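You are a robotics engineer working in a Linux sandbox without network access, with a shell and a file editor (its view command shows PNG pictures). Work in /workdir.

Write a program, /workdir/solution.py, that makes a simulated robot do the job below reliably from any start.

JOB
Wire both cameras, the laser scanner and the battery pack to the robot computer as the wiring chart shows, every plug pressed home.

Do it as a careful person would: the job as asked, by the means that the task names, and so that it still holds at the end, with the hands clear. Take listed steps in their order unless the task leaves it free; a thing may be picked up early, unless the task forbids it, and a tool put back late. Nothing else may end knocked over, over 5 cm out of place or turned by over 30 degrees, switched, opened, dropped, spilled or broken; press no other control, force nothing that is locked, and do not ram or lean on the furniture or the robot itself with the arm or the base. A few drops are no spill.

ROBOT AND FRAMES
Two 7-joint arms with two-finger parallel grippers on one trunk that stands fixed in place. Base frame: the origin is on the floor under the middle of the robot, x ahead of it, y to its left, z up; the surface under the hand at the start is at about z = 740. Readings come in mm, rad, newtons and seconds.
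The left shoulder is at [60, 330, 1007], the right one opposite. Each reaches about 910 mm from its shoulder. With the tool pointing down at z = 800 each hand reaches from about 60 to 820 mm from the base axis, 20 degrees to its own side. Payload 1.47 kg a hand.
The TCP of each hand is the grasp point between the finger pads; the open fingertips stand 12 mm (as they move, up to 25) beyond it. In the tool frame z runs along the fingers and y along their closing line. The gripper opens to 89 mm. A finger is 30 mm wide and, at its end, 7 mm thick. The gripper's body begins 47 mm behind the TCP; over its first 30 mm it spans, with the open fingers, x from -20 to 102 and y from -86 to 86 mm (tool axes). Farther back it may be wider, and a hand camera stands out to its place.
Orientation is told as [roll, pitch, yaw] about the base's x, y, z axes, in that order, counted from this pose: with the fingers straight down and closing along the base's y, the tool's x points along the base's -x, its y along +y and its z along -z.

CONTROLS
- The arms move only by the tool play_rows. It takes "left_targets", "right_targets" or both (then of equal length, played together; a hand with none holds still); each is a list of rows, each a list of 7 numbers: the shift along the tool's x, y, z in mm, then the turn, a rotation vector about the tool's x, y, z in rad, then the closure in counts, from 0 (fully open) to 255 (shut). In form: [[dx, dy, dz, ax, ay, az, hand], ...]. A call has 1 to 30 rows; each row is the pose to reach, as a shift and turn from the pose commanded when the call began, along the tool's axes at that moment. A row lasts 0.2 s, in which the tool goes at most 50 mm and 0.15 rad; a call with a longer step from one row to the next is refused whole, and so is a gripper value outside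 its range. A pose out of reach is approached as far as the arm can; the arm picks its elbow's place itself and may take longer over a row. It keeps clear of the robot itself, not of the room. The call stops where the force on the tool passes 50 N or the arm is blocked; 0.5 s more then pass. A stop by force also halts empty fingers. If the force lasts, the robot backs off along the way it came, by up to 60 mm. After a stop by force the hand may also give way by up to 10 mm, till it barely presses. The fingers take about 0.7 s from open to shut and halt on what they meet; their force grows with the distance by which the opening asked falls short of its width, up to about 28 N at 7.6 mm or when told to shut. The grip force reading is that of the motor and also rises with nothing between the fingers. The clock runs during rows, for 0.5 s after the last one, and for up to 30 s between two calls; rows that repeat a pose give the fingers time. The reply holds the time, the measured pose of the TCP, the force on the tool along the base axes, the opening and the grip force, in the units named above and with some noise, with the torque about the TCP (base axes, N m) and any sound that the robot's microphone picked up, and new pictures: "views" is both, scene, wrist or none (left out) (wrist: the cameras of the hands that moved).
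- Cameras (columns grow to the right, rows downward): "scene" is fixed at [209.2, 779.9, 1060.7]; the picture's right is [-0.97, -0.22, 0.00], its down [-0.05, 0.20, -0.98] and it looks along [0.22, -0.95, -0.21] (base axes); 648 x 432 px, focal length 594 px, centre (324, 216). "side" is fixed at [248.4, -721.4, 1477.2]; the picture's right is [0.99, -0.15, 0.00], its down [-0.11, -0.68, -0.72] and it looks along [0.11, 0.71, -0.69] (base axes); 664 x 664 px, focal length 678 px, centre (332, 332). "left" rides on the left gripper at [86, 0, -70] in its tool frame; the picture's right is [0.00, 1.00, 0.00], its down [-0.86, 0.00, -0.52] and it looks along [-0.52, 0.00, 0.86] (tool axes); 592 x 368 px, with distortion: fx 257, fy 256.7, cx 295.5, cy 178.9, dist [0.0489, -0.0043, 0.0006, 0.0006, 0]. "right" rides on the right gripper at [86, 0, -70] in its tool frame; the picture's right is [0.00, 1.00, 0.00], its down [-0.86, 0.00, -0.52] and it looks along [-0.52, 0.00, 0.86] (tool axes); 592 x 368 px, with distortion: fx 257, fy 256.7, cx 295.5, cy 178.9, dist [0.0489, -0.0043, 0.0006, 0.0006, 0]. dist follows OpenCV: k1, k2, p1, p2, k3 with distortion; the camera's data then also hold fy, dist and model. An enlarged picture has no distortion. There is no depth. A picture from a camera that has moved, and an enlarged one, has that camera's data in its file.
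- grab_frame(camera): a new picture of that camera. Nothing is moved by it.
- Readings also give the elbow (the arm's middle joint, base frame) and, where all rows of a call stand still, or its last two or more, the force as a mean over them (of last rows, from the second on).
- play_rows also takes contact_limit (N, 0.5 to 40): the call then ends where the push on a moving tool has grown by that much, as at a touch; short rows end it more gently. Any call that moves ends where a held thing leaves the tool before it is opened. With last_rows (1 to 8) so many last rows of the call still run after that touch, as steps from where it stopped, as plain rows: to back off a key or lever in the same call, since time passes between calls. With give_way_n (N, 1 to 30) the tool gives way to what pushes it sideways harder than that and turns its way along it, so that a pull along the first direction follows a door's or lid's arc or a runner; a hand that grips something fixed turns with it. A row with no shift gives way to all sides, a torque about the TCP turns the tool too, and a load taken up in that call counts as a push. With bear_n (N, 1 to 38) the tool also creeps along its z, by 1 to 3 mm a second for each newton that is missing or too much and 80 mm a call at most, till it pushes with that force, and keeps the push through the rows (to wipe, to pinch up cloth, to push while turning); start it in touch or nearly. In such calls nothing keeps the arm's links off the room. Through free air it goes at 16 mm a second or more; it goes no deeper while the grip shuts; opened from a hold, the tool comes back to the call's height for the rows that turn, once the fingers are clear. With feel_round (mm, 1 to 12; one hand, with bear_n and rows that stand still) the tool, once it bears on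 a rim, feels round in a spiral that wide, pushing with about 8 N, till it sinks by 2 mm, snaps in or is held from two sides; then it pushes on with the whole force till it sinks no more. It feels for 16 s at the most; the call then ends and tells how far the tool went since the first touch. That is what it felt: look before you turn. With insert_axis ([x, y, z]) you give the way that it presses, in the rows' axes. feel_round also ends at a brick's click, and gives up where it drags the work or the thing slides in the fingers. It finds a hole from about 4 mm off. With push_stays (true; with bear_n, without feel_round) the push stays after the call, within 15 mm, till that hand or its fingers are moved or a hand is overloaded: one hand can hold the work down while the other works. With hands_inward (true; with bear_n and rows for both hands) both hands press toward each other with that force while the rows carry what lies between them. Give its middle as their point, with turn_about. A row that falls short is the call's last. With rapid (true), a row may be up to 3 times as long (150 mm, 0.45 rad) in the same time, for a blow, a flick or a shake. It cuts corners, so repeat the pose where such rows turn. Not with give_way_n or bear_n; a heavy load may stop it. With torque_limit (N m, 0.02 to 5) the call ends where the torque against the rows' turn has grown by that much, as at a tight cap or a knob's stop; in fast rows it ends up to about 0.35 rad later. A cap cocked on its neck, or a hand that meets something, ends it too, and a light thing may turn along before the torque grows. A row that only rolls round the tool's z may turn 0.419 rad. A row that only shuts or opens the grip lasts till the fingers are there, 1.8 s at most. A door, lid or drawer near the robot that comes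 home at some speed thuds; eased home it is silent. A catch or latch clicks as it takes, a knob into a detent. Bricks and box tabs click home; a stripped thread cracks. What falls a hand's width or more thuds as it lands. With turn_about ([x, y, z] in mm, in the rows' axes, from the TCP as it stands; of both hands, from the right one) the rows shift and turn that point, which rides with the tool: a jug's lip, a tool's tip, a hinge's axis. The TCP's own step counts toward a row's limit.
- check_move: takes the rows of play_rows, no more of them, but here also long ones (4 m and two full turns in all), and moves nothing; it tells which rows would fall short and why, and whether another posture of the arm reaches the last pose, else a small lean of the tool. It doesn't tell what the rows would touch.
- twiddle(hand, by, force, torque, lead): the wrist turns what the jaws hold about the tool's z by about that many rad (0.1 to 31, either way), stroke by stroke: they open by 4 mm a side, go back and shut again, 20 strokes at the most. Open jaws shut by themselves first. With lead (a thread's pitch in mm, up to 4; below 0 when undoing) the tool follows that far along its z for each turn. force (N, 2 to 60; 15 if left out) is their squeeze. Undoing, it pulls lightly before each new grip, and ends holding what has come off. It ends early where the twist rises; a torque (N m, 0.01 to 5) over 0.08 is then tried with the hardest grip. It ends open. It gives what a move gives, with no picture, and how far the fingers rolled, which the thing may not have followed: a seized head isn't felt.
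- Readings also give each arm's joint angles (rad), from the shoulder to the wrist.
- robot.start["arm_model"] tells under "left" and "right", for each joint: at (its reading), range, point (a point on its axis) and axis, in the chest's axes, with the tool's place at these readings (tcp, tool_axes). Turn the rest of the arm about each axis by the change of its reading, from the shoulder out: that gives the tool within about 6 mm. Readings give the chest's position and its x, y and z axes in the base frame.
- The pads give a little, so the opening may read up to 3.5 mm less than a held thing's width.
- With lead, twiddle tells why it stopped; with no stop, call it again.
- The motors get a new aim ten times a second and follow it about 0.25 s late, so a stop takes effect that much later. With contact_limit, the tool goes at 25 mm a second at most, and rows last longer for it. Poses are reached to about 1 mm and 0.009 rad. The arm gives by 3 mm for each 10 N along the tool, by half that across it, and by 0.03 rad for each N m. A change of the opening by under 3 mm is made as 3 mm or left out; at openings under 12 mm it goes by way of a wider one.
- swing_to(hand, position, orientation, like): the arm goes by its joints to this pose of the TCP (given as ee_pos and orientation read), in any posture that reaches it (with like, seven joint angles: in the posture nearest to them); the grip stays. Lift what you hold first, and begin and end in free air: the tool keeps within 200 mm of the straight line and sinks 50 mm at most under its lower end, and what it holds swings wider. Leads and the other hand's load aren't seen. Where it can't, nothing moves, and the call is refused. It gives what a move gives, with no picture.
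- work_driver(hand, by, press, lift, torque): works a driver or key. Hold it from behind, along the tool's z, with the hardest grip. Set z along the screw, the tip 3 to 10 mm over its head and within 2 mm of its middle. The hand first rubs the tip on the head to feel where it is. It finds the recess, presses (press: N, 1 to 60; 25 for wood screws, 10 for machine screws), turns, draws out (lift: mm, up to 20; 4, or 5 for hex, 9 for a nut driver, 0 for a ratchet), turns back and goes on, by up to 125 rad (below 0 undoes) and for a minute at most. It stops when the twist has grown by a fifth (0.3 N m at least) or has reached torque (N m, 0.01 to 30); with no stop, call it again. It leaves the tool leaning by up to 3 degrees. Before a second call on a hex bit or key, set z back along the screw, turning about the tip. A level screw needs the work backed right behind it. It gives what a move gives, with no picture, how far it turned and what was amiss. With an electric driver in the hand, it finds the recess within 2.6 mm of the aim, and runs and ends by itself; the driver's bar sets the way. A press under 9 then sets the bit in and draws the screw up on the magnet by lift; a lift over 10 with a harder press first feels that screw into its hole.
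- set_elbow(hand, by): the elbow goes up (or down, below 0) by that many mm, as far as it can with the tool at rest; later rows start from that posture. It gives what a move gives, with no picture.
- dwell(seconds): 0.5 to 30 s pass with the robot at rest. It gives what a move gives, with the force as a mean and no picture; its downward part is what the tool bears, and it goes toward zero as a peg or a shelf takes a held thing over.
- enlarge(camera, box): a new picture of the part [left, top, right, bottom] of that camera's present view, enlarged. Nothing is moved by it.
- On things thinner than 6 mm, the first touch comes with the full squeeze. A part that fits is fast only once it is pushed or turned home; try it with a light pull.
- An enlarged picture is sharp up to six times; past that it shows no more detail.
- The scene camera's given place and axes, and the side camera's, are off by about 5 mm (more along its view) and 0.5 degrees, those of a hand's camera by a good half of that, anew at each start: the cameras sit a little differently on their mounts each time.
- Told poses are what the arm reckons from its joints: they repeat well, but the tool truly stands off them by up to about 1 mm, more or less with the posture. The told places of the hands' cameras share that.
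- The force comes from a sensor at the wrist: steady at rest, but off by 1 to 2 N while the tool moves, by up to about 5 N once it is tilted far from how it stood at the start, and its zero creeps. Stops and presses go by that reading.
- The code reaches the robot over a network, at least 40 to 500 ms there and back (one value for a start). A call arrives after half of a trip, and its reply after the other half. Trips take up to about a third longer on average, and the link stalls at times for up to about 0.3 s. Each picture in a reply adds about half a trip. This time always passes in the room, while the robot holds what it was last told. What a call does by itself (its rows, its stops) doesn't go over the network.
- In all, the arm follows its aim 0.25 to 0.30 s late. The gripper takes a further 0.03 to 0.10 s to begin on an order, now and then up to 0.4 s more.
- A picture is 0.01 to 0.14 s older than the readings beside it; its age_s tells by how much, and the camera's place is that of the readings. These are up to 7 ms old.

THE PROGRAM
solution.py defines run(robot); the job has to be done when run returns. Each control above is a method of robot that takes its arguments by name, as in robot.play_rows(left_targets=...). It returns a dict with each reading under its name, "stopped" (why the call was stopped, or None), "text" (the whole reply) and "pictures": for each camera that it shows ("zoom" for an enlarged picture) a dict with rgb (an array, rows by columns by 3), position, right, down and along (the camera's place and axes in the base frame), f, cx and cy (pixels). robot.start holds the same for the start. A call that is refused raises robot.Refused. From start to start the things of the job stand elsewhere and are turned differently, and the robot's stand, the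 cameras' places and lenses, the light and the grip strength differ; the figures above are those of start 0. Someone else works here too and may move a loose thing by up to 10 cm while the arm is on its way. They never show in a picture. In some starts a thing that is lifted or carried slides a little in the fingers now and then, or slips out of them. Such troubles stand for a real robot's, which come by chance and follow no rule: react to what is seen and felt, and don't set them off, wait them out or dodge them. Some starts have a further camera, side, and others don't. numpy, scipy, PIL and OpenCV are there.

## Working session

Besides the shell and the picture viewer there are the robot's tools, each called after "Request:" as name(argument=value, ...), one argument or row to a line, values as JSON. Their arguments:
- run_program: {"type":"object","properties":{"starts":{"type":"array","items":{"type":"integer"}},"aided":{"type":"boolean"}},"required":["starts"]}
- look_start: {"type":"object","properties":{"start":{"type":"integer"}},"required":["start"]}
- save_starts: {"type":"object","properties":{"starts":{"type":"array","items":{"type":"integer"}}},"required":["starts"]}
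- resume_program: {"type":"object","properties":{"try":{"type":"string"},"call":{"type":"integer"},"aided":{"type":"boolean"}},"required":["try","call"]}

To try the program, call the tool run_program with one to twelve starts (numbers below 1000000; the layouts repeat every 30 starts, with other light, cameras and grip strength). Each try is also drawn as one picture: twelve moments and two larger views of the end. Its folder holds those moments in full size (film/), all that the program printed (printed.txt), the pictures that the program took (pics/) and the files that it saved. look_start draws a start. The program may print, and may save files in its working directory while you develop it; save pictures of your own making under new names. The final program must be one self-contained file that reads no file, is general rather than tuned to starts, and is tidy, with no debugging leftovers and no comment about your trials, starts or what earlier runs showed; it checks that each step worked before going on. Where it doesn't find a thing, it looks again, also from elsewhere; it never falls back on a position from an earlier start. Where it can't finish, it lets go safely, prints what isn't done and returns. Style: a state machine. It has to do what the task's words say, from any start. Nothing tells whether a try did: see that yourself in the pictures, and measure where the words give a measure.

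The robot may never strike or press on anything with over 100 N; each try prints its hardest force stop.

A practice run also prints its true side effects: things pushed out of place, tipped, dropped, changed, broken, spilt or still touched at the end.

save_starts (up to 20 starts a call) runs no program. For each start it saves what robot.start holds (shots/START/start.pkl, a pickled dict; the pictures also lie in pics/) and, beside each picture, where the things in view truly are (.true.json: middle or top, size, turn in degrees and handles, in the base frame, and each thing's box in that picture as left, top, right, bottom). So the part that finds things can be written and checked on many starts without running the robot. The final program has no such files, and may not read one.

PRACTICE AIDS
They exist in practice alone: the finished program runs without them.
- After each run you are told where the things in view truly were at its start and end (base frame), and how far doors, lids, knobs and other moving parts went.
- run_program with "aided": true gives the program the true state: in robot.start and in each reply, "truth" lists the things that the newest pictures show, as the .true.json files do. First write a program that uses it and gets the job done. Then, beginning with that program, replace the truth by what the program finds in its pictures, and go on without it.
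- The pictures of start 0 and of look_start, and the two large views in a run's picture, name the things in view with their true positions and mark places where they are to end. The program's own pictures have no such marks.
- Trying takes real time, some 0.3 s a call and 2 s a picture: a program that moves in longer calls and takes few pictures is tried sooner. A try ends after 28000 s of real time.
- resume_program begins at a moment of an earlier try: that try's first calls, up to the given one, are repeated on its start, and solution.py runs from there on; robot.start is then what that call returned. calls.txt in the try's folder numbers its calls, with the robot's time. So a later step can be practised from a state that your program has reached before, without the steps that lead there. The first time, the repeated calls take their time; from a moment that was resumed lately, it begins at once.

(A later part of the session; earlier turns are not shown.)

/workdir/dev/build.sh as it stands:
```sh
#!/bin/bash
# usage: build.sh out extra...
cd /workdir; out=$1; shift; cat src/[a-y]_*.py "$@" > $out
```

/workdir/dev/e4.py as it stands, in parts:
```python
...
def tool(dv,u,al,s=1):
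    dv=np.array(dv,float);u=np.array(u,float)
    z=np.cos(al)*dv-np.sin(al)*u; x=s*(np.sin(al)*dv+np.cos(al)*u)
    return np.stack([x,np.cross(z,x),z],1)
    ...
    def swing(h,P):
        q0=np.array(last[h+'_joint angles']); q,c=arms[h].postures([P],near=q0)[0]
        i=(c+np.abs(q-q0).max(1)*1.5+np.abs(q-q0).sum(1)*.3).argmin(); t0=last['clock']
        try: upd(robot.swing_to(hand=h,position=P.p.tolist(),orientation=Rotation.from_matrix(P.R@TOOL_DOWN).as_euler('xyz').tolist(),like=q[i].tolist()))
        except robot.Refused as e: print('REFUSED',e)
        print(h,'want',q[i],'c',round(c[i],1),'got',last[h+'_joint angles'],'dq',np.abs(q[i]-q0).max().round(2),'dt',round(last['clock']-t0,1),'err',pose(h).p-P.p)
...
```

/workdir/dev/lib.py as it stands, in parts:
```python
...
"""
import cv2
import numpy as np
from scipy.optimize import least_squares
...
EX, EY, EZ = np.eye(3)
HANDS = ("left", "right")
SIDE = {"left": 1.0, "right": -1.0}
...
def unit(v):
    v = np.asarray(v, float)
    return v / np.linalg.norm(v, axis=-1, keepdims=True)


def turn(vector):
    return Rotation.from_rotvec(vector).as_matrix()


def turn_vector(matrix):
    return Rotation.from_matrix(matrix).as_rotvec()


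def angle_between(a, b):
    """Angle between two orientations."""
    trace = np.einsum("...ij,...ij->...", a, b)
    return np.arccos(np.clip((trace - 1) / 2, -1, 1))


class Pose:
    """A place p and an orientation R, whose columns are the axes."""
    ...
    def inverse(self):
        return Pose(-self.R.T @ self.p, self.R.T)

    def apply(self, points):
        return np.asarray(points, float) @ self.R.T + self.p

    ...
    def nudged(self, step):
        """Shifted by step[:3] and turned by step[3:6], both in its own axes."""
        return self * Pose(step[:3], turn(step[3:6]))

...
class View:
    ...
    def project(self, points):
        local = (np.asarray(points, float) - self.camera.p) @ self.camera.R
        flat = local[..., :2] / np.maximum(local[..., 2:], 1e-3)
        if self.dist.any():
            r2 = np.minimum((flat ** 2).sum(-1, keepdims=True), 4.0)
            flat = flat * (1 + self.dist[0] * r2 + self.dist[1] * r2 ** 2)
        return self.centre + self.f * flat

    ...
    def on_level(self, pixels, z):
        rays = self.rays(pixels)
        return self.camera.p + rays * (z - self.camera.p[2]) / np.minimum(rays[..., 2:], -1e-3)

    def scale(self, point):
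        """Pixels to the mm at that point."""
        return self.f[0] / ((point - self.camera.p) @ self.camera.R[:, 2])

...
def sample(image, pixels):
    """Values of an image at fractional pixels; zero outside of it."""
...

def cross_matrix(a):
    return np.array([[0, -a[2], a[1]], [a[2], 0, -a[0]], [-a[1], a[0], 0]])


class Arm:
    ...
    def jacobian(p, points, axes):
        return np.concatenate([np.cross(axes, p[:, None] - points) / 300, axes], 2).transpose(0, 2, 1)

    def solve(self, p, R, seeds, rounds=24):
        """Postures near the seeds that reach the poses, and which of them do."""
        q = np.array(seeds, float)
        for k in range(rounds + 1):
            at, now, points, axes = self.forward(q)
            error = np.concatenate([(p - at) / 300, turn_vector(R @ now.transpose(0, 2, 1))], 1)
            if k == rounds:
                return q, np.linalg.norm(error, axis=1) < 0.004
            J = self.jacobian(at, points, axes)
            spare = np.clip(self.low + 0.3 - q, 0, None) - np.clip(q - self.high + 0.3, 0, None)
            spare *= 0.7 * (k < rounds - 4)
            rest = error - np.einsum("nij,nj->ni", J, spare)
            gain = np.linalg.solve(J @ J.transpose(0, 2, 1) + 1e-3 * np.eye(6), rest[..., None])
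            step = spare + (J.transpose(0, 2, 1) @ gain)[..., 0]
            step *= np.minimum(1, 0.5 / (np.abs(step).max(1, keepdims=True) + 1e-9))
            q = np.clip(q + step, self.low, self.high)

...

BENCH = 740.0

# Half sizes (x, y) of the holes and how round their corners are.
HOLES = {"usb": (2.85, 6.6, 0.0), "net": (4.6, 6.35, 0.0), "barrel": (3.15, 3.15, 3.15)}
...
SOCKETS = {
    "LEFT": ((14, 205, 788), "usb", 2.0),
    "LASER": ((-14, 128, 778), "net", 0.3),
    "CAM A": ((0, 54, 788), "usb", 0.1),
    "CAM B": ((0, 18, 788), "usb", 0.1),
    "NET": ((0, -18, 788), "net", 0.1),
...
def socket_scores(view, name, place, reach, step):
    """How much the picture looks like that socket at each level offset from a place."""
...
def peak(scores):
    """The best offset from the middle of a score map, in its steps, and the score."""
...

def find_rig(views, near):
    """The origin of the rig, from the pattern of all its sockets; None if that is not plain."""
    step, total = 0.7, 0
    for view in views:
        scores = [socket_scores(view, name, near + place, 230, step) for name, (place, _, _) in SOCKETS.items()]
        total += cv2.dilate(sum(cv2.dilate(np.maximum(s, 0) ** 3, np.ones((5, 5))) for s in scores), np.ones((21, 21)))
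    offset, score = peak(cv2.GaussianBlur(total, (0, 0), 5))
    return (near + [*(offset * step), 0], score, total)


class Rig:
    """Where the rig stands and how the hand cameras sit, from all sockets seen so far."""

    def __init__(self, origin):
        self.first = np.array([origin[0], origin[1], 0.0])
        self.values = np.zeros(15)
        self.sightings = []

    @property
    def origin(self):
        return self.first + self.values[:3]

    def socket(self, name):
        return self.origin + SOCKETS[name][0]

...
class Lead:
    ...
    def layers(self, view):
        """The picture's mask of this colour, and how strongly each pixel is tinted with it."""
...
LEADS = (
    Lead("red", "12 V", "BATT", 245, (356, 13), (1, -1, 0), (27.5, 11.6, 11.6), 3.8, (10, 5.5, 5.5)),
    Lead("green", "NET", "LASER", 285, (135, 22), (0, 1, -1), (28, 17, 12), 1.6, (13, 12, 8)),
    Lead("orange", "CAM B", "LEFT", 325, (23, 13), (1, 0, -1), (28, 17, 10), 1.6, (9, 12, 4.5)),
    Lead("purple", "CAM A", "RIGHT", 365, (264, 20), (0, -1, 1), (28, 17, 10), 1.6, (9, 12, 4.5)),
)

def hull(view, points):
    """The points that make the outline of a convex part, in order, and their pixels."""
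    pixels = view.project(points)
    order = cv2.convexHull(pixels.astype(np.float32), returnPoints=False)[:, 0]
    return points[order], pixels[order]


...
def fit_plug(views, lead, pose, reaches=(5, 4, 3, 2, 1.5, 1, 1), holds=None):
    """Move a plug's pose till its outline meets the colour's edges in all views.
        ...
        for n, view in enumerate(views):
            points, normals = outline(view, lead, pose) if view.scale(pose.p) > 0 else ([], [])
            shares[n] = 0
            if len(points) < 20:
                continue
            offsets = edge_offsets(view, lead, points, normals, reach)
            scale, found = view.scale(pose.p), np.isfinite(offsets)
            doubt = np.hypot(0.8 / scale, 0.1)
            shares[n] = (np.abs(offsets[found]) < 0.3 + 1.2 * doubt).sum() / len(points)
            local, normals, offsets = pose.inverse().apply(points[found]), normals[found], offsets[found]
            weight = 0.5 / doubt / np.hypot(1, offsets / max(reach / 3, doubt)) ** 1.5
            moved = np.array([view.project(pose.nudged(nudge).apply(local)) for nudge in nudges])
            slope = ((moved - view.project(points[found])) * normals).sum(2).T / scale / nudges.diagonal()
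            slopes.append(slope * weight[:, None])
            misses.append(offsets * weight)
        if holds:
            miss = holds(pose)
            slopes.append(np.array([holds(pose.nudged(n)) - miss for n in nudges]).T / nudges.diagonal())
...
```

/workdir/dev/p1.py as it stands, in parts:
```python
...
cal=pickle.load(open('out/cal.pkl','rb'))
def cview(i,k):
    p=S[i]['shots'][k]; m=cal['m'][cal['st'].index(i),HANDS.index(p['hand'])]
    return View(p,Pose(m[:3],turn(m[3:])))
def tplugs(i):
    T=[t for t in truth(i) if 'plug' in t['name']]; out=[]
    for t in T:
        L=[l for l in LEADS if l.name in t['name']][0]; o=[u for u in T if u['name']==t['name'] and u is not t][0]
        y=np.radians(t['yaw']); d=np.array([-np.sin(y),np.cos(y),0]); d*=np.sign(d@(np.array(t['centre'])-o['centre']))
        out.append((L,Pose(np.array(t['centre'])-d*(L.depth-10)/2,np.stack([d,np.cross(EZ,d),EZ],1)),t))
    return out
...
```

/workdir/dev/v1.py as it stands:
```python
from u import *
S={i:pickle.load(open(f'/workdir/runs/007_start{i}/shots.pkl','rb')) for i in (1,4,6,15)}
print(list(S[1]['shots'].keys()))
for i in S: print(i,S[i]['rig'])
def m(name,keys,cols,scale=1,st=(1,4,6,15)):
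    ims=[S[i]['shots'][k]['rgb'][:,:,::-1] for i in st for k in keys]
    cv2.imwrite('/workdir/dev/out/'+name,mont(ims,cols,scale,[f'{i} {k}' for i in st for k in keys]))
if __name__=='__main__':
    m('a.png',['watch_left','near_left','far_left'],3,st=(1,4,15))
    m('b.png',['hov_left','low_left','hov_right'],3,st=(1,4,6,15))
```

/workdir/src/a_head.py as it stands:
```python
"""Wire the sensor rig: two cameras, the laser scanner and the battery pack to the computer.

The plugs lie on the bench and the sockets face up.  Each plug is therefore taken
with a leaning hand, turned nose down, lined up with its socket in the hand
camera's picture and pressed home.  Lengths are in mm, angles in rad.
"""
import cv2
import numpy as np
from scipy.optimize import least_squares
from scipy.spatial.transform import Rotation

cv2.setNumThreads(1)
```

```bash
cd /workdir; python - <<'E'
s=open('src/e_rig.py').read()
a=s.index('def find_rig'); b=s.index('class Rig:')
s=s[:a]+'''def find_rig(views):
    """The rig's origin, from the pattern of all its sockets; None if that is not plain."""
    step, total = 0.7, 0
    for view in views:
        scores = 0
        for name, (place, _, _) in SOCKETS.items():
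            likeness = np.maximum(socket_scores(view, name, WORK_MIDDLE + place, 230, step), 0)
            scores += cv2.dilate(likeness ** 3, np.ones((5, 5)))
        total += cv2.dilate(scores, np.ones((21, 21)))
    offset, score = peak(cv2.GaussianBlur(total, (0, 0), 5))
    return WORK_MIDDLE + [*(offset * step), 0] if score > 4.5 else None


'''+s[b:]
s=s.replace('BENCH = 740.0\n','BENCH = 740.0\nWORK_MIDDLE = np.array([550.0, 0.0, 0.0])\n')
s=s.replace('''        self.first = np.array([origin[0], origin[1], 0.0])
''','''        self.first = origin
''')
open('src/e_rig.py','w').write(s)

s=open('src/f_plug.py').read()
s=s.replace('''            shares[n] = (np.abs(offsets[found]) < 0.3 + 1.2 * doubt).sum() / len(points)
''','''            shares[n] = np.exp(-0.5 * (offsets[found] / (doubt + 0.15)) ** 2).sum() / len(points)
''')
s+='''

def rolled(pose, angle):
    return pose.nudged(np.array([0, 0, 0, angle, 0, 0]))


def pointing(way):
    """The orientation of a plug that points that way and lies as flat as it can."""
    across = unit(np.cross(EZ, way) + [0, 1e-6, 0])
    return np.stack([way, across, np.cross(way, across)], 1)


def lying(lead):
    """A hold for fit_plug that keeps a plug down on the bench."""
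    return lambda pose: np.array([(pose.apply(lead.body)[:, 2].min() - BENCH) / 1.5, pose.R[2, 0] / 0.2])


def space_grid(low, high, step):
    return np.stack(np.meshgrid(*(np.arange(a, b + 1, step) for a, b in zip(low, high))), -1).reshape(-1, 3)


def girth_map(view, lead):
    """For each pixel: its distance from the edge of the lead's colour."""
    return cv2.distanceTransform(np.uint8(lead.layers(view)[0]), cv2.DIST_L2, 5)


def girths(views, maps, points):
    """For each view: half the width, in mm, of the colour where the points appear."""
    return np.array([sample(m, view.project(points)) / view.scale(points) for view, m in zip(views, maps)])


def thick_spots(views, lead, origin, known):
    """Places where the lead's colour is thicker than its cord, apart from known ones."""
    maps = [girth_map(view, lead) for view in views]

    def erase(place):
        for view, girth in zip(views, maps):
            cv2.circle(girth, tuple(int(v) for v in view.project(place)), int(21 * view.scale(place)), 0, -1)

    for place in known:
        erase(place)
    spots = []
    in_space = space_grid(origin + [-340, -305, BENCH + 5], origin + [80, 330, BENCH + 110], 4)
    on_bench = space_grid(origin + [-340, -305, BENCH + 6], origin + [-45, 330, BENCH + 6], 2)
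    for grid, agreed in ((in_space, np.min), (on_bench, np.max)):
        grid = grid[agreed(girths(views, maps, grid), 0) > THICK]
        for _ in range(3 if len(grid) else 0):
            thickness = agreed(girths(views, maps, grid), 0)
            if thickness.max() > THICK:
                spots.append(grid[thickness.argmax()])
                erase(spots[-1])
    return spots


def find_plug(views, lead, near):
    """The pose of the plug that close views show near a place, or None."""
    grid = space_grid(near - 16, near + 16, 2)
    grid = grid[grid[:, 2] > BENCH + 3]
    views = [view for view in views if girths([view], [girth_map(view, lead)], grid).max() > THICK]
    if not views:
        return None
    maps = [girth_map(view, lead) for view in views]
    ways = unit(np.random.default_rng(0).normal(size=(900, 3)))
    if len(views) == 1:
        grid, ways = grid[grid[:, 2] < BENCH + 9], unit(ways * [1, 1, 0.1])
    thickness = girths(views, maps, grid).min(0) if len(grid) else np.zeros(1)
    if thickness.max() < 0.8 * THICK:
        return None
    middle = grid[thickness > 0.75 * thickness.max()].mean(0)
    stations = np.array([-30, -26, -22, -18, -12, -6, 6, 11, 21, 25])
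    along = np.minimum(girths(views, maps, middle + stations[:, None, None] * ways), 2.5).sum(0)
    way = ways[(np.where(stations < 20, 1, -1) @ along).argmax()]
    holds = lying(lead) if len(views) == 1 else None
    fits = [fit_plug(views, lead, rolled(Pose(middle, pointing(way)), roll), holds=holds)
            for roll in np.radians([0] if lead.keyless else [0, 30, 60, 90, 120, 150])]
    pose, shares = max(fits, key=lambda fit: fit[1].sum())
    return pose if shares.max() > 0.6 else None


def lies_under(view, lead, other):
    """Whether the other lead cuts this one in two in the picture."""
    _, labels, sizes, _ = cv2.connectedComponentsWithStats(np.uint8(lead.layers(view)[0]))
    touched = np.unique(labels[cv2.dilate(other.layers(view)[0], np.ones((7, 7))) > 0])
    return (sizes[touched[touched > 0], cv2.CC_STAT_AREA] > 30).sum() > 1
'''
s=s.replace('''def hull(view''','''THICK = 4.2


def hull(view''').replace(")\n\n\nTHICK",")\nTHICK = 4.2  # more than a cord's or a boot's radius, less than a plug's\n#X").replace("\n#X = 4.2","")
open('src/f_plug.py','w').write(s)
E
./dev/build.sh dev/lib.py; cd dev; cat > p3.py <<'E'
from p1 import *
import time
for a,i in enumerate(S):
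    o=cal['rig'][a]; TP=tplugs(i)
    for kind in ('watch','near'):
      vs=[cview(i,kind+'_'+h) for h in HANDS]; out=[]; t=time.time()
      for L in LEADS:
        sp=thick_spots(vs,L,o,[])
        out.append(L.name+' '+str([int(min(np.linalg.norm(s-P.p) for l,P,_ in TP if l is L)) for s in sp])+str([M.name for M in LEADS if M is not L for v in vs if lies_under(v,L,M)]))
      print(i,kind,' '.join(out),round(time.time()-t,1))
    for k in range(3):
      vs=[cview(i,f'plug{k}_'+h) for h in HANDS]
      L,P,_=min(TP,key=lambda x:sum(np.linalg.norm(v.project(x[1].p)-v.size/2) for v in vs))
      for use in (vs,vs[:1],vs[1:]):
        t=time.time(); Q=find_plug(use,L,P.p+[4,-5,1])
        if Q is None: print('   none',L.name); continue
        e=P.inverse()*Q; print('  ',L.name,e.p.round(1),np.degrees(turn_vector(e.R)).round(0),fit_plug(use,L,Q,(1,))[1],round(time.time()-t,1),end='')
      print()
E
time python p3.py | tail -n +6
```

```text
1 watch red [1, 4][] green [2, 2, 21][] orange [3, 4]['red'] purple [1, 1][] 0.7
1 near red [5, 8][] green [10, 5][] orange [4, 4][] purple [4, 1, 21][] 0.4
   green [ 0.7 -0.  -0.1] [-1. -0.  0.] [0.93 0.97] 0.1   green [1.  0.1 0.4] [-1. -2.  1.] [0.94] 0.1   green [ 1.  -0.  -0.3] [-0. -0.  0.] [0.98] 0.1
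   red [-0.6 -0.2 -0.1] [0. 2. 1.] [0.93 0.98] 0.0   red [-0.6 -0.1 -0.2] [3. 0. 1.] [0.95] 0.0   red [-0.2 -0.5  0.7] [1. 4. 2.] [0.99] 0.0
   purple [ 1.3  0.3 -0.2] [ 0. -0.  0.] [0.9  0.87] 0.1   purple [1.  0.3 2.4] [  1. -20.  -0.] [0.92] 0.1   purple [ 1.2  0.6 -0.2] [180.   0.   0.] [0.99] 0.1
4 watch red [8, 4][] green [3, 6][] orange [2, 4, 19]['red', 'red'] purple [2, 2][] 0.5
4 near red [8, 8][] green [5, 2][] orange [4, 2][] purple [4, 5][] 0.4
   green [ 1.8  0.4 -0.1] [-1. -0.  0.] [0.96 0.95] 0.1   green [1.9 0.4 0.2] [-1. -2.  1.] [0.96] 0.1   green [ 2.   0.3 -0.3] [0. 0. 0.] [0.96] 0.1
   red [-1.  -0.6 -0.8] [1. 1. 1.] [0.93 0.98] 0.0   red [-2.1 -1.  -0.1] [ 3. -1.  0.] [0.97] 0.0   red [-0.5 -0.9  0.2] [1. 2. 1.] [0.99] 0.0
   purple [ 1.5  0.5 -0.1] [ 1. -1.  0.] [0.91 0.85] 0.1   purple [1.5 0.4 0.2] [ 2. -3.  0.] [0.95] 0.1   purple [ 1.6  0.7 -0.1] [ 0. -0.  1.] [0.97] 0.1
6 watch red [3, 2][] green [1, 3][] orange [3, 8]['red', 'red'] purple [3, 8, 14][] 0.4
6 near red [6, 4][] green [1, 3]['red', 'red', 'orange', 'orange'] orange [8, 1]['red', 'red'] purple [2, 5][] 0.3
   green [ 0.   0.2 -0.3] [ 2. -1.  1.] [0.77 0.85] 0.1   green [-0.6 -0.1 -0.1] [-0. -1.  0.] [0.97] 0.1   green [ 0.2  0.5 -0.2] [-0. -0.  0.] [0.98] 0.1
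   red [ 0.6 -0.5 -0.1] [-3.  0. -0.] [0.94 0.93] 0.0   red [ 0.4 -0.2 -0.4] [-2. -4. -4.] [0.96] 0.0   red [ 0.9 -0.5 -0.1] [-3.  5. -2.] [0.98] 0.0
   purple [-0.3 -0.3  0.2] [ 1. -1.  0.] [0.89 0.51] 0.1   purple [-0.6 -0.4 -0.3] [-0. -1.  0.] [0.91] 0.1   purple [ 0.2  0.3 -0.1] [180.   0.   1.] [0.98] 0.1
15 watch red [4, 1][] green [2, 3]['orange'] orange [0, 4, 34, 73, 19]['green'] purple [4, 10, 7][] 0.4
15 near red [4, 8][] green [2, 3][] orange [4, 5]['green', 'green'] purple [2, 7][] 0.3
   green [-0.2 -0.2 -0. ] [-1.  1. -0.] [0.94 0.73] 0.1   green [-0.  -0.3 -0. ] [-1. -1.  0.] [0.98] 0.1   green [-0.2  0.2 -0.3] [0. 0. 0.] [0.84] 0.1
   red [ 0.1 -1.1 -0.8] [-2.  1.  0.] [0.84 0.96] 0.0   red [-1.2 -1.  -0.1] [ 1. -1. -0.] [0.98] 0.0   red [ 0.8 -1.6  0.8] [-0.  4.  1.] [0.99] 0.0
   purple [ 0.3  0.3 -0.2] [-2. -1. -0.] [0.92 0.37] 0.1   purple [0.4 0.3 0.1] [-2. -1. -0.] [0.94] 0.1   purple [ 0.3  1.3 -0.2] [ 1. -0.  0.] [0.97] 0.0
real	0m6.405s
user	0m9.150s
sys	0m0.934s
```

```bash
cd /workdir; python - <<'E'
s=open('src/f_plug.py').read()
a=s.index('def lies_under')
s=s[:a]+'''def lies_under(view, lead, other, origin):
    """Whether the other lead cuts this one in two on the bench in front of the rig."""
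    bench = np.zeros(view.rgb.shape[:2], np.uint8)
    corners = origin + [[x, y, BENCH] for x, y in ((-340, -285), (-45, -285), (-45, 300), (-340, 300))]
    cv2.fillConvexPoly(bench, np.int32(view.project(corners)), 1)
    _, labels, sizes, _ = cv2.connectedComponentsWithStats(np.uint8(lead.layers(view)[0]) * bench)
    cord = cv2.morphologyEx(other.layers(view)[0], cv2.MORPH_OPEN, np.ones((2, 2)))
    touched = np.unique(labels[cv2.dilate(cord, np.ones((9, 9))) > 0])
    return (sizes[touched[touched > 0], cv2.CC_STAT_AREA] > 30).sum() > 1
'''
open('src/f_plug.py','w').write(s)

s=open('src/c_arm.py').read()
a=s.index('    def solve(')
s=s[:a]+'''    def solve(self, p, R, seeds, rounds=24, shy=0.7):
        """Postures near the seeds that reach the poses, and which of them do.

        With shy at 0 the joints move as little as they can, as they do in play_rows.
        """
        q = np.array(seeds, float)
        for k in range(rounds + 1):
            at, now, points, axes = self.forward(q)
            error = np.concatenate([(p - at) / 300, turn_vector(R @ now.transpose(0, 2, 1))], 1)
            if k == rounds:
                return q, np.linalg.norm(error, axis=1) < 0.005
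            J = self.jacobian(at, points, axes)
            spare = np.clip(self.low + 0.3 - q, 0, None) - np.clip(q - self.high + 0.3, 0, None)
            spare *= shy * (k < rounds - 4)
            rest = error - np.einsum("nij,nj->ni", J, spare)
            gain = np.linalg.solve(J @ J.transpose(0, 2, 1) + 1e-3 * np.eye(6), rest[..., None])
            step = spare + (J.transpose(0, 2, 1) @ gain)[..., 0]
            step *= np.minimum(1, 0.5 / (np.abs(step).max(1, keepdims=True) + 1e-9))
            q = np.clip(q + step, self.low, self.high)

    def balls(self, q):
        """Balls that cover the arm: centres (posture, ball, 3) and radii."""
        p, R, points, _ = self.forward(q)
        shoulder, elbow, wrist, flange = (points[:, i] for i in (1, 3, 5, 6))
        head = flange - 90 * R[:, :, 2]
        chain = [(shoulder + s * (elbow - shoulder), 75) for s in (0, 0.33, 0.66, 1)]
        chain += [(elbow + s * (wrist - elbow), 70) for s in (0.25, 0.5, 0.75, 1)]
        chain += [(head, 55), (flange, 50), (p - 85 * R[:, :, 2], 60), (p - 15 * R[:, :, 2], 45),
                  (p + R @ HAND_CAMERA.p, 28)]
        return np.stack([c for c, _ in chain], 1), np.array([r for _, r in chain], float)

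    def strain(self, q, ground, others, nimble=True):
        """How awkward each posture is; from about 10 on it is not to be used."""
        p, _, points, axes = self.forward(q)
        centres, radii = self.balls(q)
        margin = np.minimum(q - self.low, self.high - q)
        cost = short(margin, 0.3, 0.085).sum(1)
        elbow = points[:, 3]
        cost += short(elbow[:, 2], 1190, 45) + short(self.side * elbow[:, 1], 170, 65)
        cost += short(-q[:, 3], -2.65, 0.09) + short(q[:, 3], 1.0, 0.22) + short(q[:, 5], -0.9, 0.15)
        if nimble:
            cost += short(np.linalg.svd(self.jacobian(p, points, axes), compute_uv=False)[:, -1], 0.28, 0.075)
        trunk = np.linalg.norm(centres[:, 6:, :2] - self.points[0, :2], axis=2) - radii[6:] - 60
        trunk = np.hypot(np.maximum(trunk, 0), np.clip(centres[:, 6:, 2] - self.points[0, 2] - 70, 0, None))
        cost += short(trunk.min(1), 40, 10)
        forearm = np.linalg.norm(centres[:, 5:8] - centres[:, -1:], axis=2).min(1) - 95
        cost += short(forearm, 30, 10)
        apart = np.linalg.norm(centres[:, :, None] - others[0], axis=3) - radii[:, None] - others[1]
        cost += short(apart.min((1, 2)), 60, 17)
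        undersides = centres[:, 4:10, None] + radii[4:10, None, None] * np.array([[0, 0, -1], [0.8, 0, -0.6]])
        return cost + short(ground.headroom(undersides).min((1, 2)), 30, 7)

    def postures(self, R, paths, ground, others, near):
        """Postures from which rows can lead the tool along a path.

        Each path is a row of places, passed with its orientation in R.  Returns, for
        every posture found, the number of its path, the joints at the path's first and
        last place, and the worst strain on the way.
        """
        seeds = np.vstack([near, self.seeds])
        which = np.repeat(np.arange(len(paths)), len(seeds))
        first, reached = self.solve(paths[which, 0], R[which], np.tile(seeds, (len(paths), 1)))
        cost = np.where(reached, self.strain(first, ground, others), np.inf)
        last = first
        for leg in range(1, paths.shape[1]):
            for share in (0.25, 0.5, 0.75, 1):
                which, first, last, cost = (v[cost < WORST_STRAIN] for v in (which, first, last, cost))
                if not len(which):
                    break
                place = (1 - share) * paths[which, leg - 1] + share * paths[which, leg]
                last, reached = self.solve(place, R[which], last, 2, 0)
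                cost = np.where(reached, np.maximum(cost, self.strain(last, ground, others)), np.inf)
        return [v[cost < WORST_STRAIN] for v in (which, first, last, cost)]

    def route(self, start, goal, ground, others):
        """Postures that keep a swing near the straight line, and the strain of that swing."""
        shares = np.linspace(0, 1, int(np.abs(goal - start).max() / 0.8) + 2)[:, None]
        stops = start + shares * (goal - start)
        p, R, _, _ = self.forward(stops)
        if len(stops) > 2:
            stops[1:-1] = self.solve((p[0] + shares * (p[-1] - p[0]))[1:-1], R[1:-1], stops[1:-1], 12)[0]
        between = np.vstack([np.linspace(a, b, 5)[1:] for a, b in zip(stops, stops[1:])])
        p, R, _, _ = self.forward(between)
        cost = self.strain(between, ground, others, nimble=False) + short(ground.clearance(p, R, 30), 25, 6)
        return stops[1:], cost.max() + angle_between(R[1:], R[:-1]).sum() ** 2 / 5
'''
s=s.replace('''def cross_matrix(a):''','''WORST_STRAIN = 14.0


def short(value, wanted, span):
    """A cost for falling short of what is wanted."""
    return (np.clip(wanted - value, 0, None) / span) ** 2


def cross_matrix(a):''')
open('src/c_arm.py','w').write(s)
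E
cat > src/d_hand.py <<'E'

# ---------------------------------------------------------------- the hand

HAND_CAMERA = Pose([86, 0, -70], turn([0, -0.543, 0]) @ turn([0, 0, np.pi / 2]))
FINGER_CORNER = np.array([-15.0, 0.0, 25.0])  # the corner that points down at the bench
FINGER_WIDTH = 30.0


def looking(place, target, down):
    """The tool's pose that puts its camera at a place, aimed at a target."""
    along = unit(np.asarray(target, float) - place)
    right = unit(np.cross(down, along))
    return Pose(place, np.stack([right, np.cross(along, right), along], 1)) * HAND_CAMERA.inverse()


def box_skin(low, high, step):
    """Points on the faces of a box."""
    sides = [np.linspace(a, b, int(np.ceil((b - a) / step)) + 1) for a, b in zip(low, high)]
    points = np.stack(np.meshgrid(*sides), -1).reshape(-1, 3)
    return points[((points == low) | (points == high)).any(1)]


@functools.cache
def hand_skin(gap):
    """Points on the hand with its fingers so far open, and the room that each is to be left."""
    inner = gap / 2
    finger = [box_skin((-15, max(inner - 4, 0), -12), (15, inner + 7, 25), 5),
              box_skin((-10, inner + 7, -22), (10, inner + 16, 13), 7)]
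    finger += [box_skin((-9, inner + y, z - 14), (9, inner + y + 10, z), 9)
               for y, z in ((12, -20), (22, -28), (32, -35), (42, -42))]
    fingers = np.vstack(finger + [part * [1, -1, 1] for part in finger])
    rest = np.vstack([box_skin((-33, -50, -170), (33, 50, -50), 14), box_skin((-60, -22, -124), (-37, 22, -87), 12),
                      box_skin((76, -14, -104), (112, 14, -70), 12)])
    return np.vstack([fingers, rest]), np.concatenate([np.zeros(len(fingers)), np.full(len(rest), 6.0)])

E
cat > src/g_plan.py <<'E'

# ---------------------------------------------------------------- planning

# What stands on the bench, from the rig's origin: x from, to, y from, to, top.
BLOCKS = (
    (-42, 85, -250, 250, 746), (-36, 51, -76, 76, 788), (28, 52, -63, 63, 802),
    (-40, 58, 103, 153, 778), (16, 56, 108, 148, 806), (-40, 58, -152, -104, 782),
    (-16, 37, 184, 226, 788), (-33, -16, 193, 217, 779), (-16, 37, -226, -184, 788), (-33, -16, -217, -193, 779),
    (-260, 150, -420, -316, 804), (-260, 150, -700, -420, 860),
)


class Ground:
    """A map of how high things stand on the bench."""

    def __init__(self, origin, filled=()):
        self.corner = origin[:2] + [-450, -700]
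        self.heights = np.full((800, 1300), BENCH, np.float32)
        plugs = [(x - 6, x + 6, y - 8, y + 8, z + 50) for x, y, z in (SOCKETS[name][0] for name in filled)]
        for x0, x1, y0, y1, top in (*BLOCKS, *plugs):
            block = self.heights[x0 + 447:x1 + 454, max(y0 + 697, 0):y1 + 704]
            block[:] = np.maximum(block, top)
        chart = BENCH + np.minimum(1.4 * (np.arange(800) - 450 - 85), 275)
        self.heights = np.maximum(self.heights, np.float32(chart[:, None]))

    def cells(self, points):
        cells = np.clip(np.int32(points[..., :2] - self.corner + 0.5), 0, np.array(self.heights.shape) - 1)
        return cells[..., 0], cells[..., 1]

    def add_cords(self, view, leads):
        """Take in those of the leads that a view from above shows lying on the bench."""
        for lead in leads:
            rows, columns = np.nonzero(lead.layers(view)[0])
            cells = self.cells(view.on_level(np.stack([columns, rows], 1), BENCH + 3))
            self.heights[cells] = np.maximum(self.heights[cells], BENCH + 4.5)

    def headroom(self, points):
        return points[..., 2] - self.heights[self.cells(points)]

    def clearance(self, p, R, gap):
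        """The room under the hand at each pose."""
        skin, spare = hand_skin(round(gap))
        return (self.headroom(p[..., None, :] + skin @ np.swapaxes(R, -1, -2)) - spare).min(-1)


@dataclass
class Grasp:
    tool: Pose
    back: np.ndarray  # the way from which the hand comes
    gap: float        # the opening with which it comes
    cost: float

    def path(self):
        """Places of the tool: high above, looking at the plug, at the plug, and lifted."""
        look = self.tool.p + 32 * self.back
        return np.array([[*look[:2], max(look[2] + 60, TRAVEL_LEVEL)], look, self.tool.p,
                         [*self.tool.p[:2], max(look[2], CARRY_LEVEL)]])


TRAVEL_LEVEL, CARRY_LEVEL = 930.0, 875.0


def span(lead, R, way):
    """How wide a plug is along a way."""
    return 12.0 if lead.keyless else 2 * np.abs(way @ R) @ lead.half


def grasps(lead, plug, ground):
    """The ways to take a plug, the best first.

    The hand leans back over the cord and takes the plug's body with one corner of its
    fingers, so that they end behind the body's front and the plug can go home.
    """
    if lead.keyless and abs(plug.R[2, 0]) < 0.8:
        plug = Pose(plug.p, pointing(plug.R[:, 0]))
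    found = []
    for quarter, lean, cant in itertools.product(range(4), np.radians([35, 45, 55, 63]),
                                                 np.radians([0, -10, 10, -20, 20, -32, 32, -45, 45])):
        frame = rolled(plug, quarter * np.pi / 2 + cant)
        if frame.R[2, 2] < -0.2:
            continue
        R = frame.R @ np.array([[np.sin(lean), 0, np.cos(lean)], [0, -1, 0], [np.cos(lean), 0, -np.sin(lean)]])
        half_height = lead.half[1 if quarter % 2 else 2]
        gap = span(lead, plug.R, R[:, 1]) + 10
        ahead = lead.half[0] - 2.5 - FINGER_WIDTH * np.sin(lean)
        depths = np.arange(-half_height - 3, half_height - 3, 0.75)
        places = frame.apply([[ahead, 0, depth] for depth in depths]) - R @ FINGER_CORNER
        free = ground.clearance(places, R, gap) > 1.0
        if not free.any():
            continue
        grasp = Grasp(Pose(places[free.argmax()], R), frame.R[:, 2], gap, 0)
        high, look, low, lifted = grasp.path()
        way = np.vstack([np.linspace(high, look, 8), np.linspace(look, low, 6), np.linspace(low, lifted, 10)])
        if ground.clearance(way, R, gap).min() < 0.5:
            continue
        side = space_grid([-lead.half[0], 0, 0.5 - half_height], [lead.half[0] - 1, 0, half_height - 1], 1)
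        on_pad = grasp.tool.inverse().apply(frame.apply(side))
        area = ((np.abs(on_pad[:, 0]) < FINGER_WIDTH / 2) & (on_pad[:, 2] < FINGER_CORNER[2])).sum()
        grasp.cost = short(area, 110, 26) + (cant / (0.6 if lead.keyless else 0.2)) ** 2
        grasp.cost += ((lean - 0.78) / 0.25) ** 2 + (0 if lead.keyless else 1.5 * (quarter % 2))
        found.append(grasp)
    return sorted(found, key=lambda grasp: grasp.cost)


def seated(lead, socket, heading=0.0):
    """The pose of a plug that is home in the socket at that place."""
    return Pose(socket + (lead.half[0] + 0.3) * EZ, turn(heading * EZ) @ [[0, 0, -1], [0, -1, 0], [-1, 0, 0]])


@dataclass
class Entry:
    """One way to hold a plug over its socket."""
    heading: float
    tool: Pose  # with the plug home
    cost: float

    def path(self):
        """Places of the tool: on the way in, over the socket, with the plug home, and drawn away."""
        away = unit(self.tool.R[:, 0] * [1, 1, 0])
        home = self.tool.p
        return np.array([home + 35 * away + 70 * EZ, home + 25 * EZ, home, home + 45 * away + 40 * EZ,
                         home + 80 * away + 130 * EZ])


def entries(lead, held, socket, ground):
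    """The ways to bring a plug, held so in the tool's frame, home into a socket."""
    found = []
    for heading in np.arange(0, 2 * np.pi, np.pi / (6 if lead.keyless else 1)):
        entry = Entry(heading, seated(lead, socket, heading) * held.inverse(), 0)
        path = entry.path() + 5 * EZ
        way = np.vstack([np.linspace(a, b, 5) for a, b in zip(path, path[1:])])
        room = ground.clearance(way, entry.tool.R, span(lead, held.R, EY) + 4).min()
        forward = unit(entry.tool.R[:2, 0])[0]
        if room > 0 and forward < 0.75:
            entry.cost = short(room, 5, 3) + 2 * (1 + forward) ** 2
            found.append(entry)
    return sorted(found, key=lambda entry: entry.cost)[:5]


def travel(a, b):
    """A cost for the swing between each of the postures a and each of b."""
    change = np.abs(a[:, None] - b)
    return 0.25 * change.max(2) ** 2 + 0.2 * change.sum(2)


class Planner:
    """Picks postures for one arm while the other stands still."""

    def __init__(self, hands, hand, ground):
        other = HANDS[1 - HANDS.index(hand)]
        centres, radii = hands.arms[other].balls(hands.joints(other)[None])
        self.arm, self.now, self.ground, self.others = hands.arms[hand], hands.joints(hand), ground, (centres[0], radii)

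    def route(self, start, goal):
        return self.arm.route(start, goal, self.ground, self.others)

    def postures(self, options):
        R, paths = np.array([o.tool.R for o in options]), np.array([o.path() for o in options])
        which, first, last, cost = self.arm.postures(R, paths, self.ground, self.others, self.now)
        return which, first, last, cost + np.array([o.cost for o in options])[which]

    def best(self, options):
        """The option that is best reached from here: (cost, option, postures on the way), or None."""
        if not options:
            return None
        which, first, _, cost = self.postures(options)
        cost = cost + travel(self.now[None], first)[0]
        routes = [(k, *self.route(self.now, first[k])) for k in np.argsort(cost)[:6]]
        plans = [(cost[k] + strain, options[which[k]], stops) for k, stops, strain in routes if strain < 25]
        return min(plans, key=lambda plan: plan[0], default=None)

    def best_grasp(self, lead, plug, options, socket):
        """Like best, for grasps from which the plug can go on to its socket."""
        onward = [(k, entry) for k, grasp in enumerate(options)
                  for entry in entries(lead, grasp.tool.inverse() * plug, socket, self.ground)[:3]]
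        if not onward:
            return None
        which, first, lifted, cost = self.postures(options)
        way, over, _, then = self.postures([entry for _, entry in onward])
        cost = (cost + 0.4 * travel(self.now[None], first)[0])[:, None] + then + travel(lifted, over)
        cost[which[:, None] != np.array([k for k, _ in onward])[way]] = np.inf
        plans = []
        for i in np.argsort(cost.min(1))[:6] if cost.size else ():
            j = cost[i].argmin()
            stops, strain = self.route(self.now, first[i])
            carry = self.route(lifted[i], over[j])[1]
            if np.isfinite(cost[i, j]) and max(strain, carry) < 25:
                plans.append((cost[i, j] + 0.4 * strain + carry, options[which[i]], stops))
        return min(plans, key=lambda plan: plan[0], default=None)


@dataclass
class Stand:
    """A pose to go to and stay at."""
    tool: Pose
    cost: float = 0.0

    def path(self):
        return self.tool.p[None]


def watch_stand(origin, hand, nearer=0.0):
    """From where a hand sees all the leads and is out of the other's way."""
    side = SIDE[hand]
    place = origin + [-230 + 0.4 * nearer, side * (340 - nearer), 1130]
    return Stand(looking(place, origin + [-50, side * 30, BENCH], EX))

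E
python - <<'E'
s=open('/workdir/src/a_head.py').read()
s=s.replace('import cv2\n','import functools\nimport itertools\nfrom collections import Counter\nfrom dataclasses import dataclass\n\nimport cv2\n')
open('/workdir/src/a_head.py','w').write(s)
E
./dev/build.sh dev/lib.py; cd dev; python -c "
exec(open('lib.py').read()); print(HAND_CAMERA.R.round(3))"; python p3.py | grep -E 'watch|near'
```

```text
[[ 0.    -0.856 -0.517]
 [ 1.     0.     0.   ]
 [ 0.    -0.517  0.856]]
['watch_left', 'near_left', 'far_left', 'fing_left', 'watch_right', 'near_right', 'far_right', 'fing_right', 'plug0_left', 'plug0_right', 'plug1_left', 'plug1_right', 'plug2_left', 'plug2_right', 'pre_left', 'prez_left', 'hov_left', 'other_left', 'low_left', 'dev0_left', 'dev1_left', 'top_left', 'pre_right', 'prez_right', 'hov_right', 'other_right', 'low_right', 'dev0_right', 'dev1_right', 'top_right']Traceback (most recent call last):
  File "/workdir/dev/p3.py", line 9, in <module>
    out.append(L.name+' '+str([int(min(np.linalg.norm(s-P.p) for l,P,_ in TP if l is L)) for s in sp])+str([M.name for M in LEADS if M is not L for v in vs if lies_under(v,L,M)]))
                                                                                                                                                               ~~~~~~~~~~^^^^^^^
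TypeError: lies_under() missing 1 required positional argument: 'origin'
```

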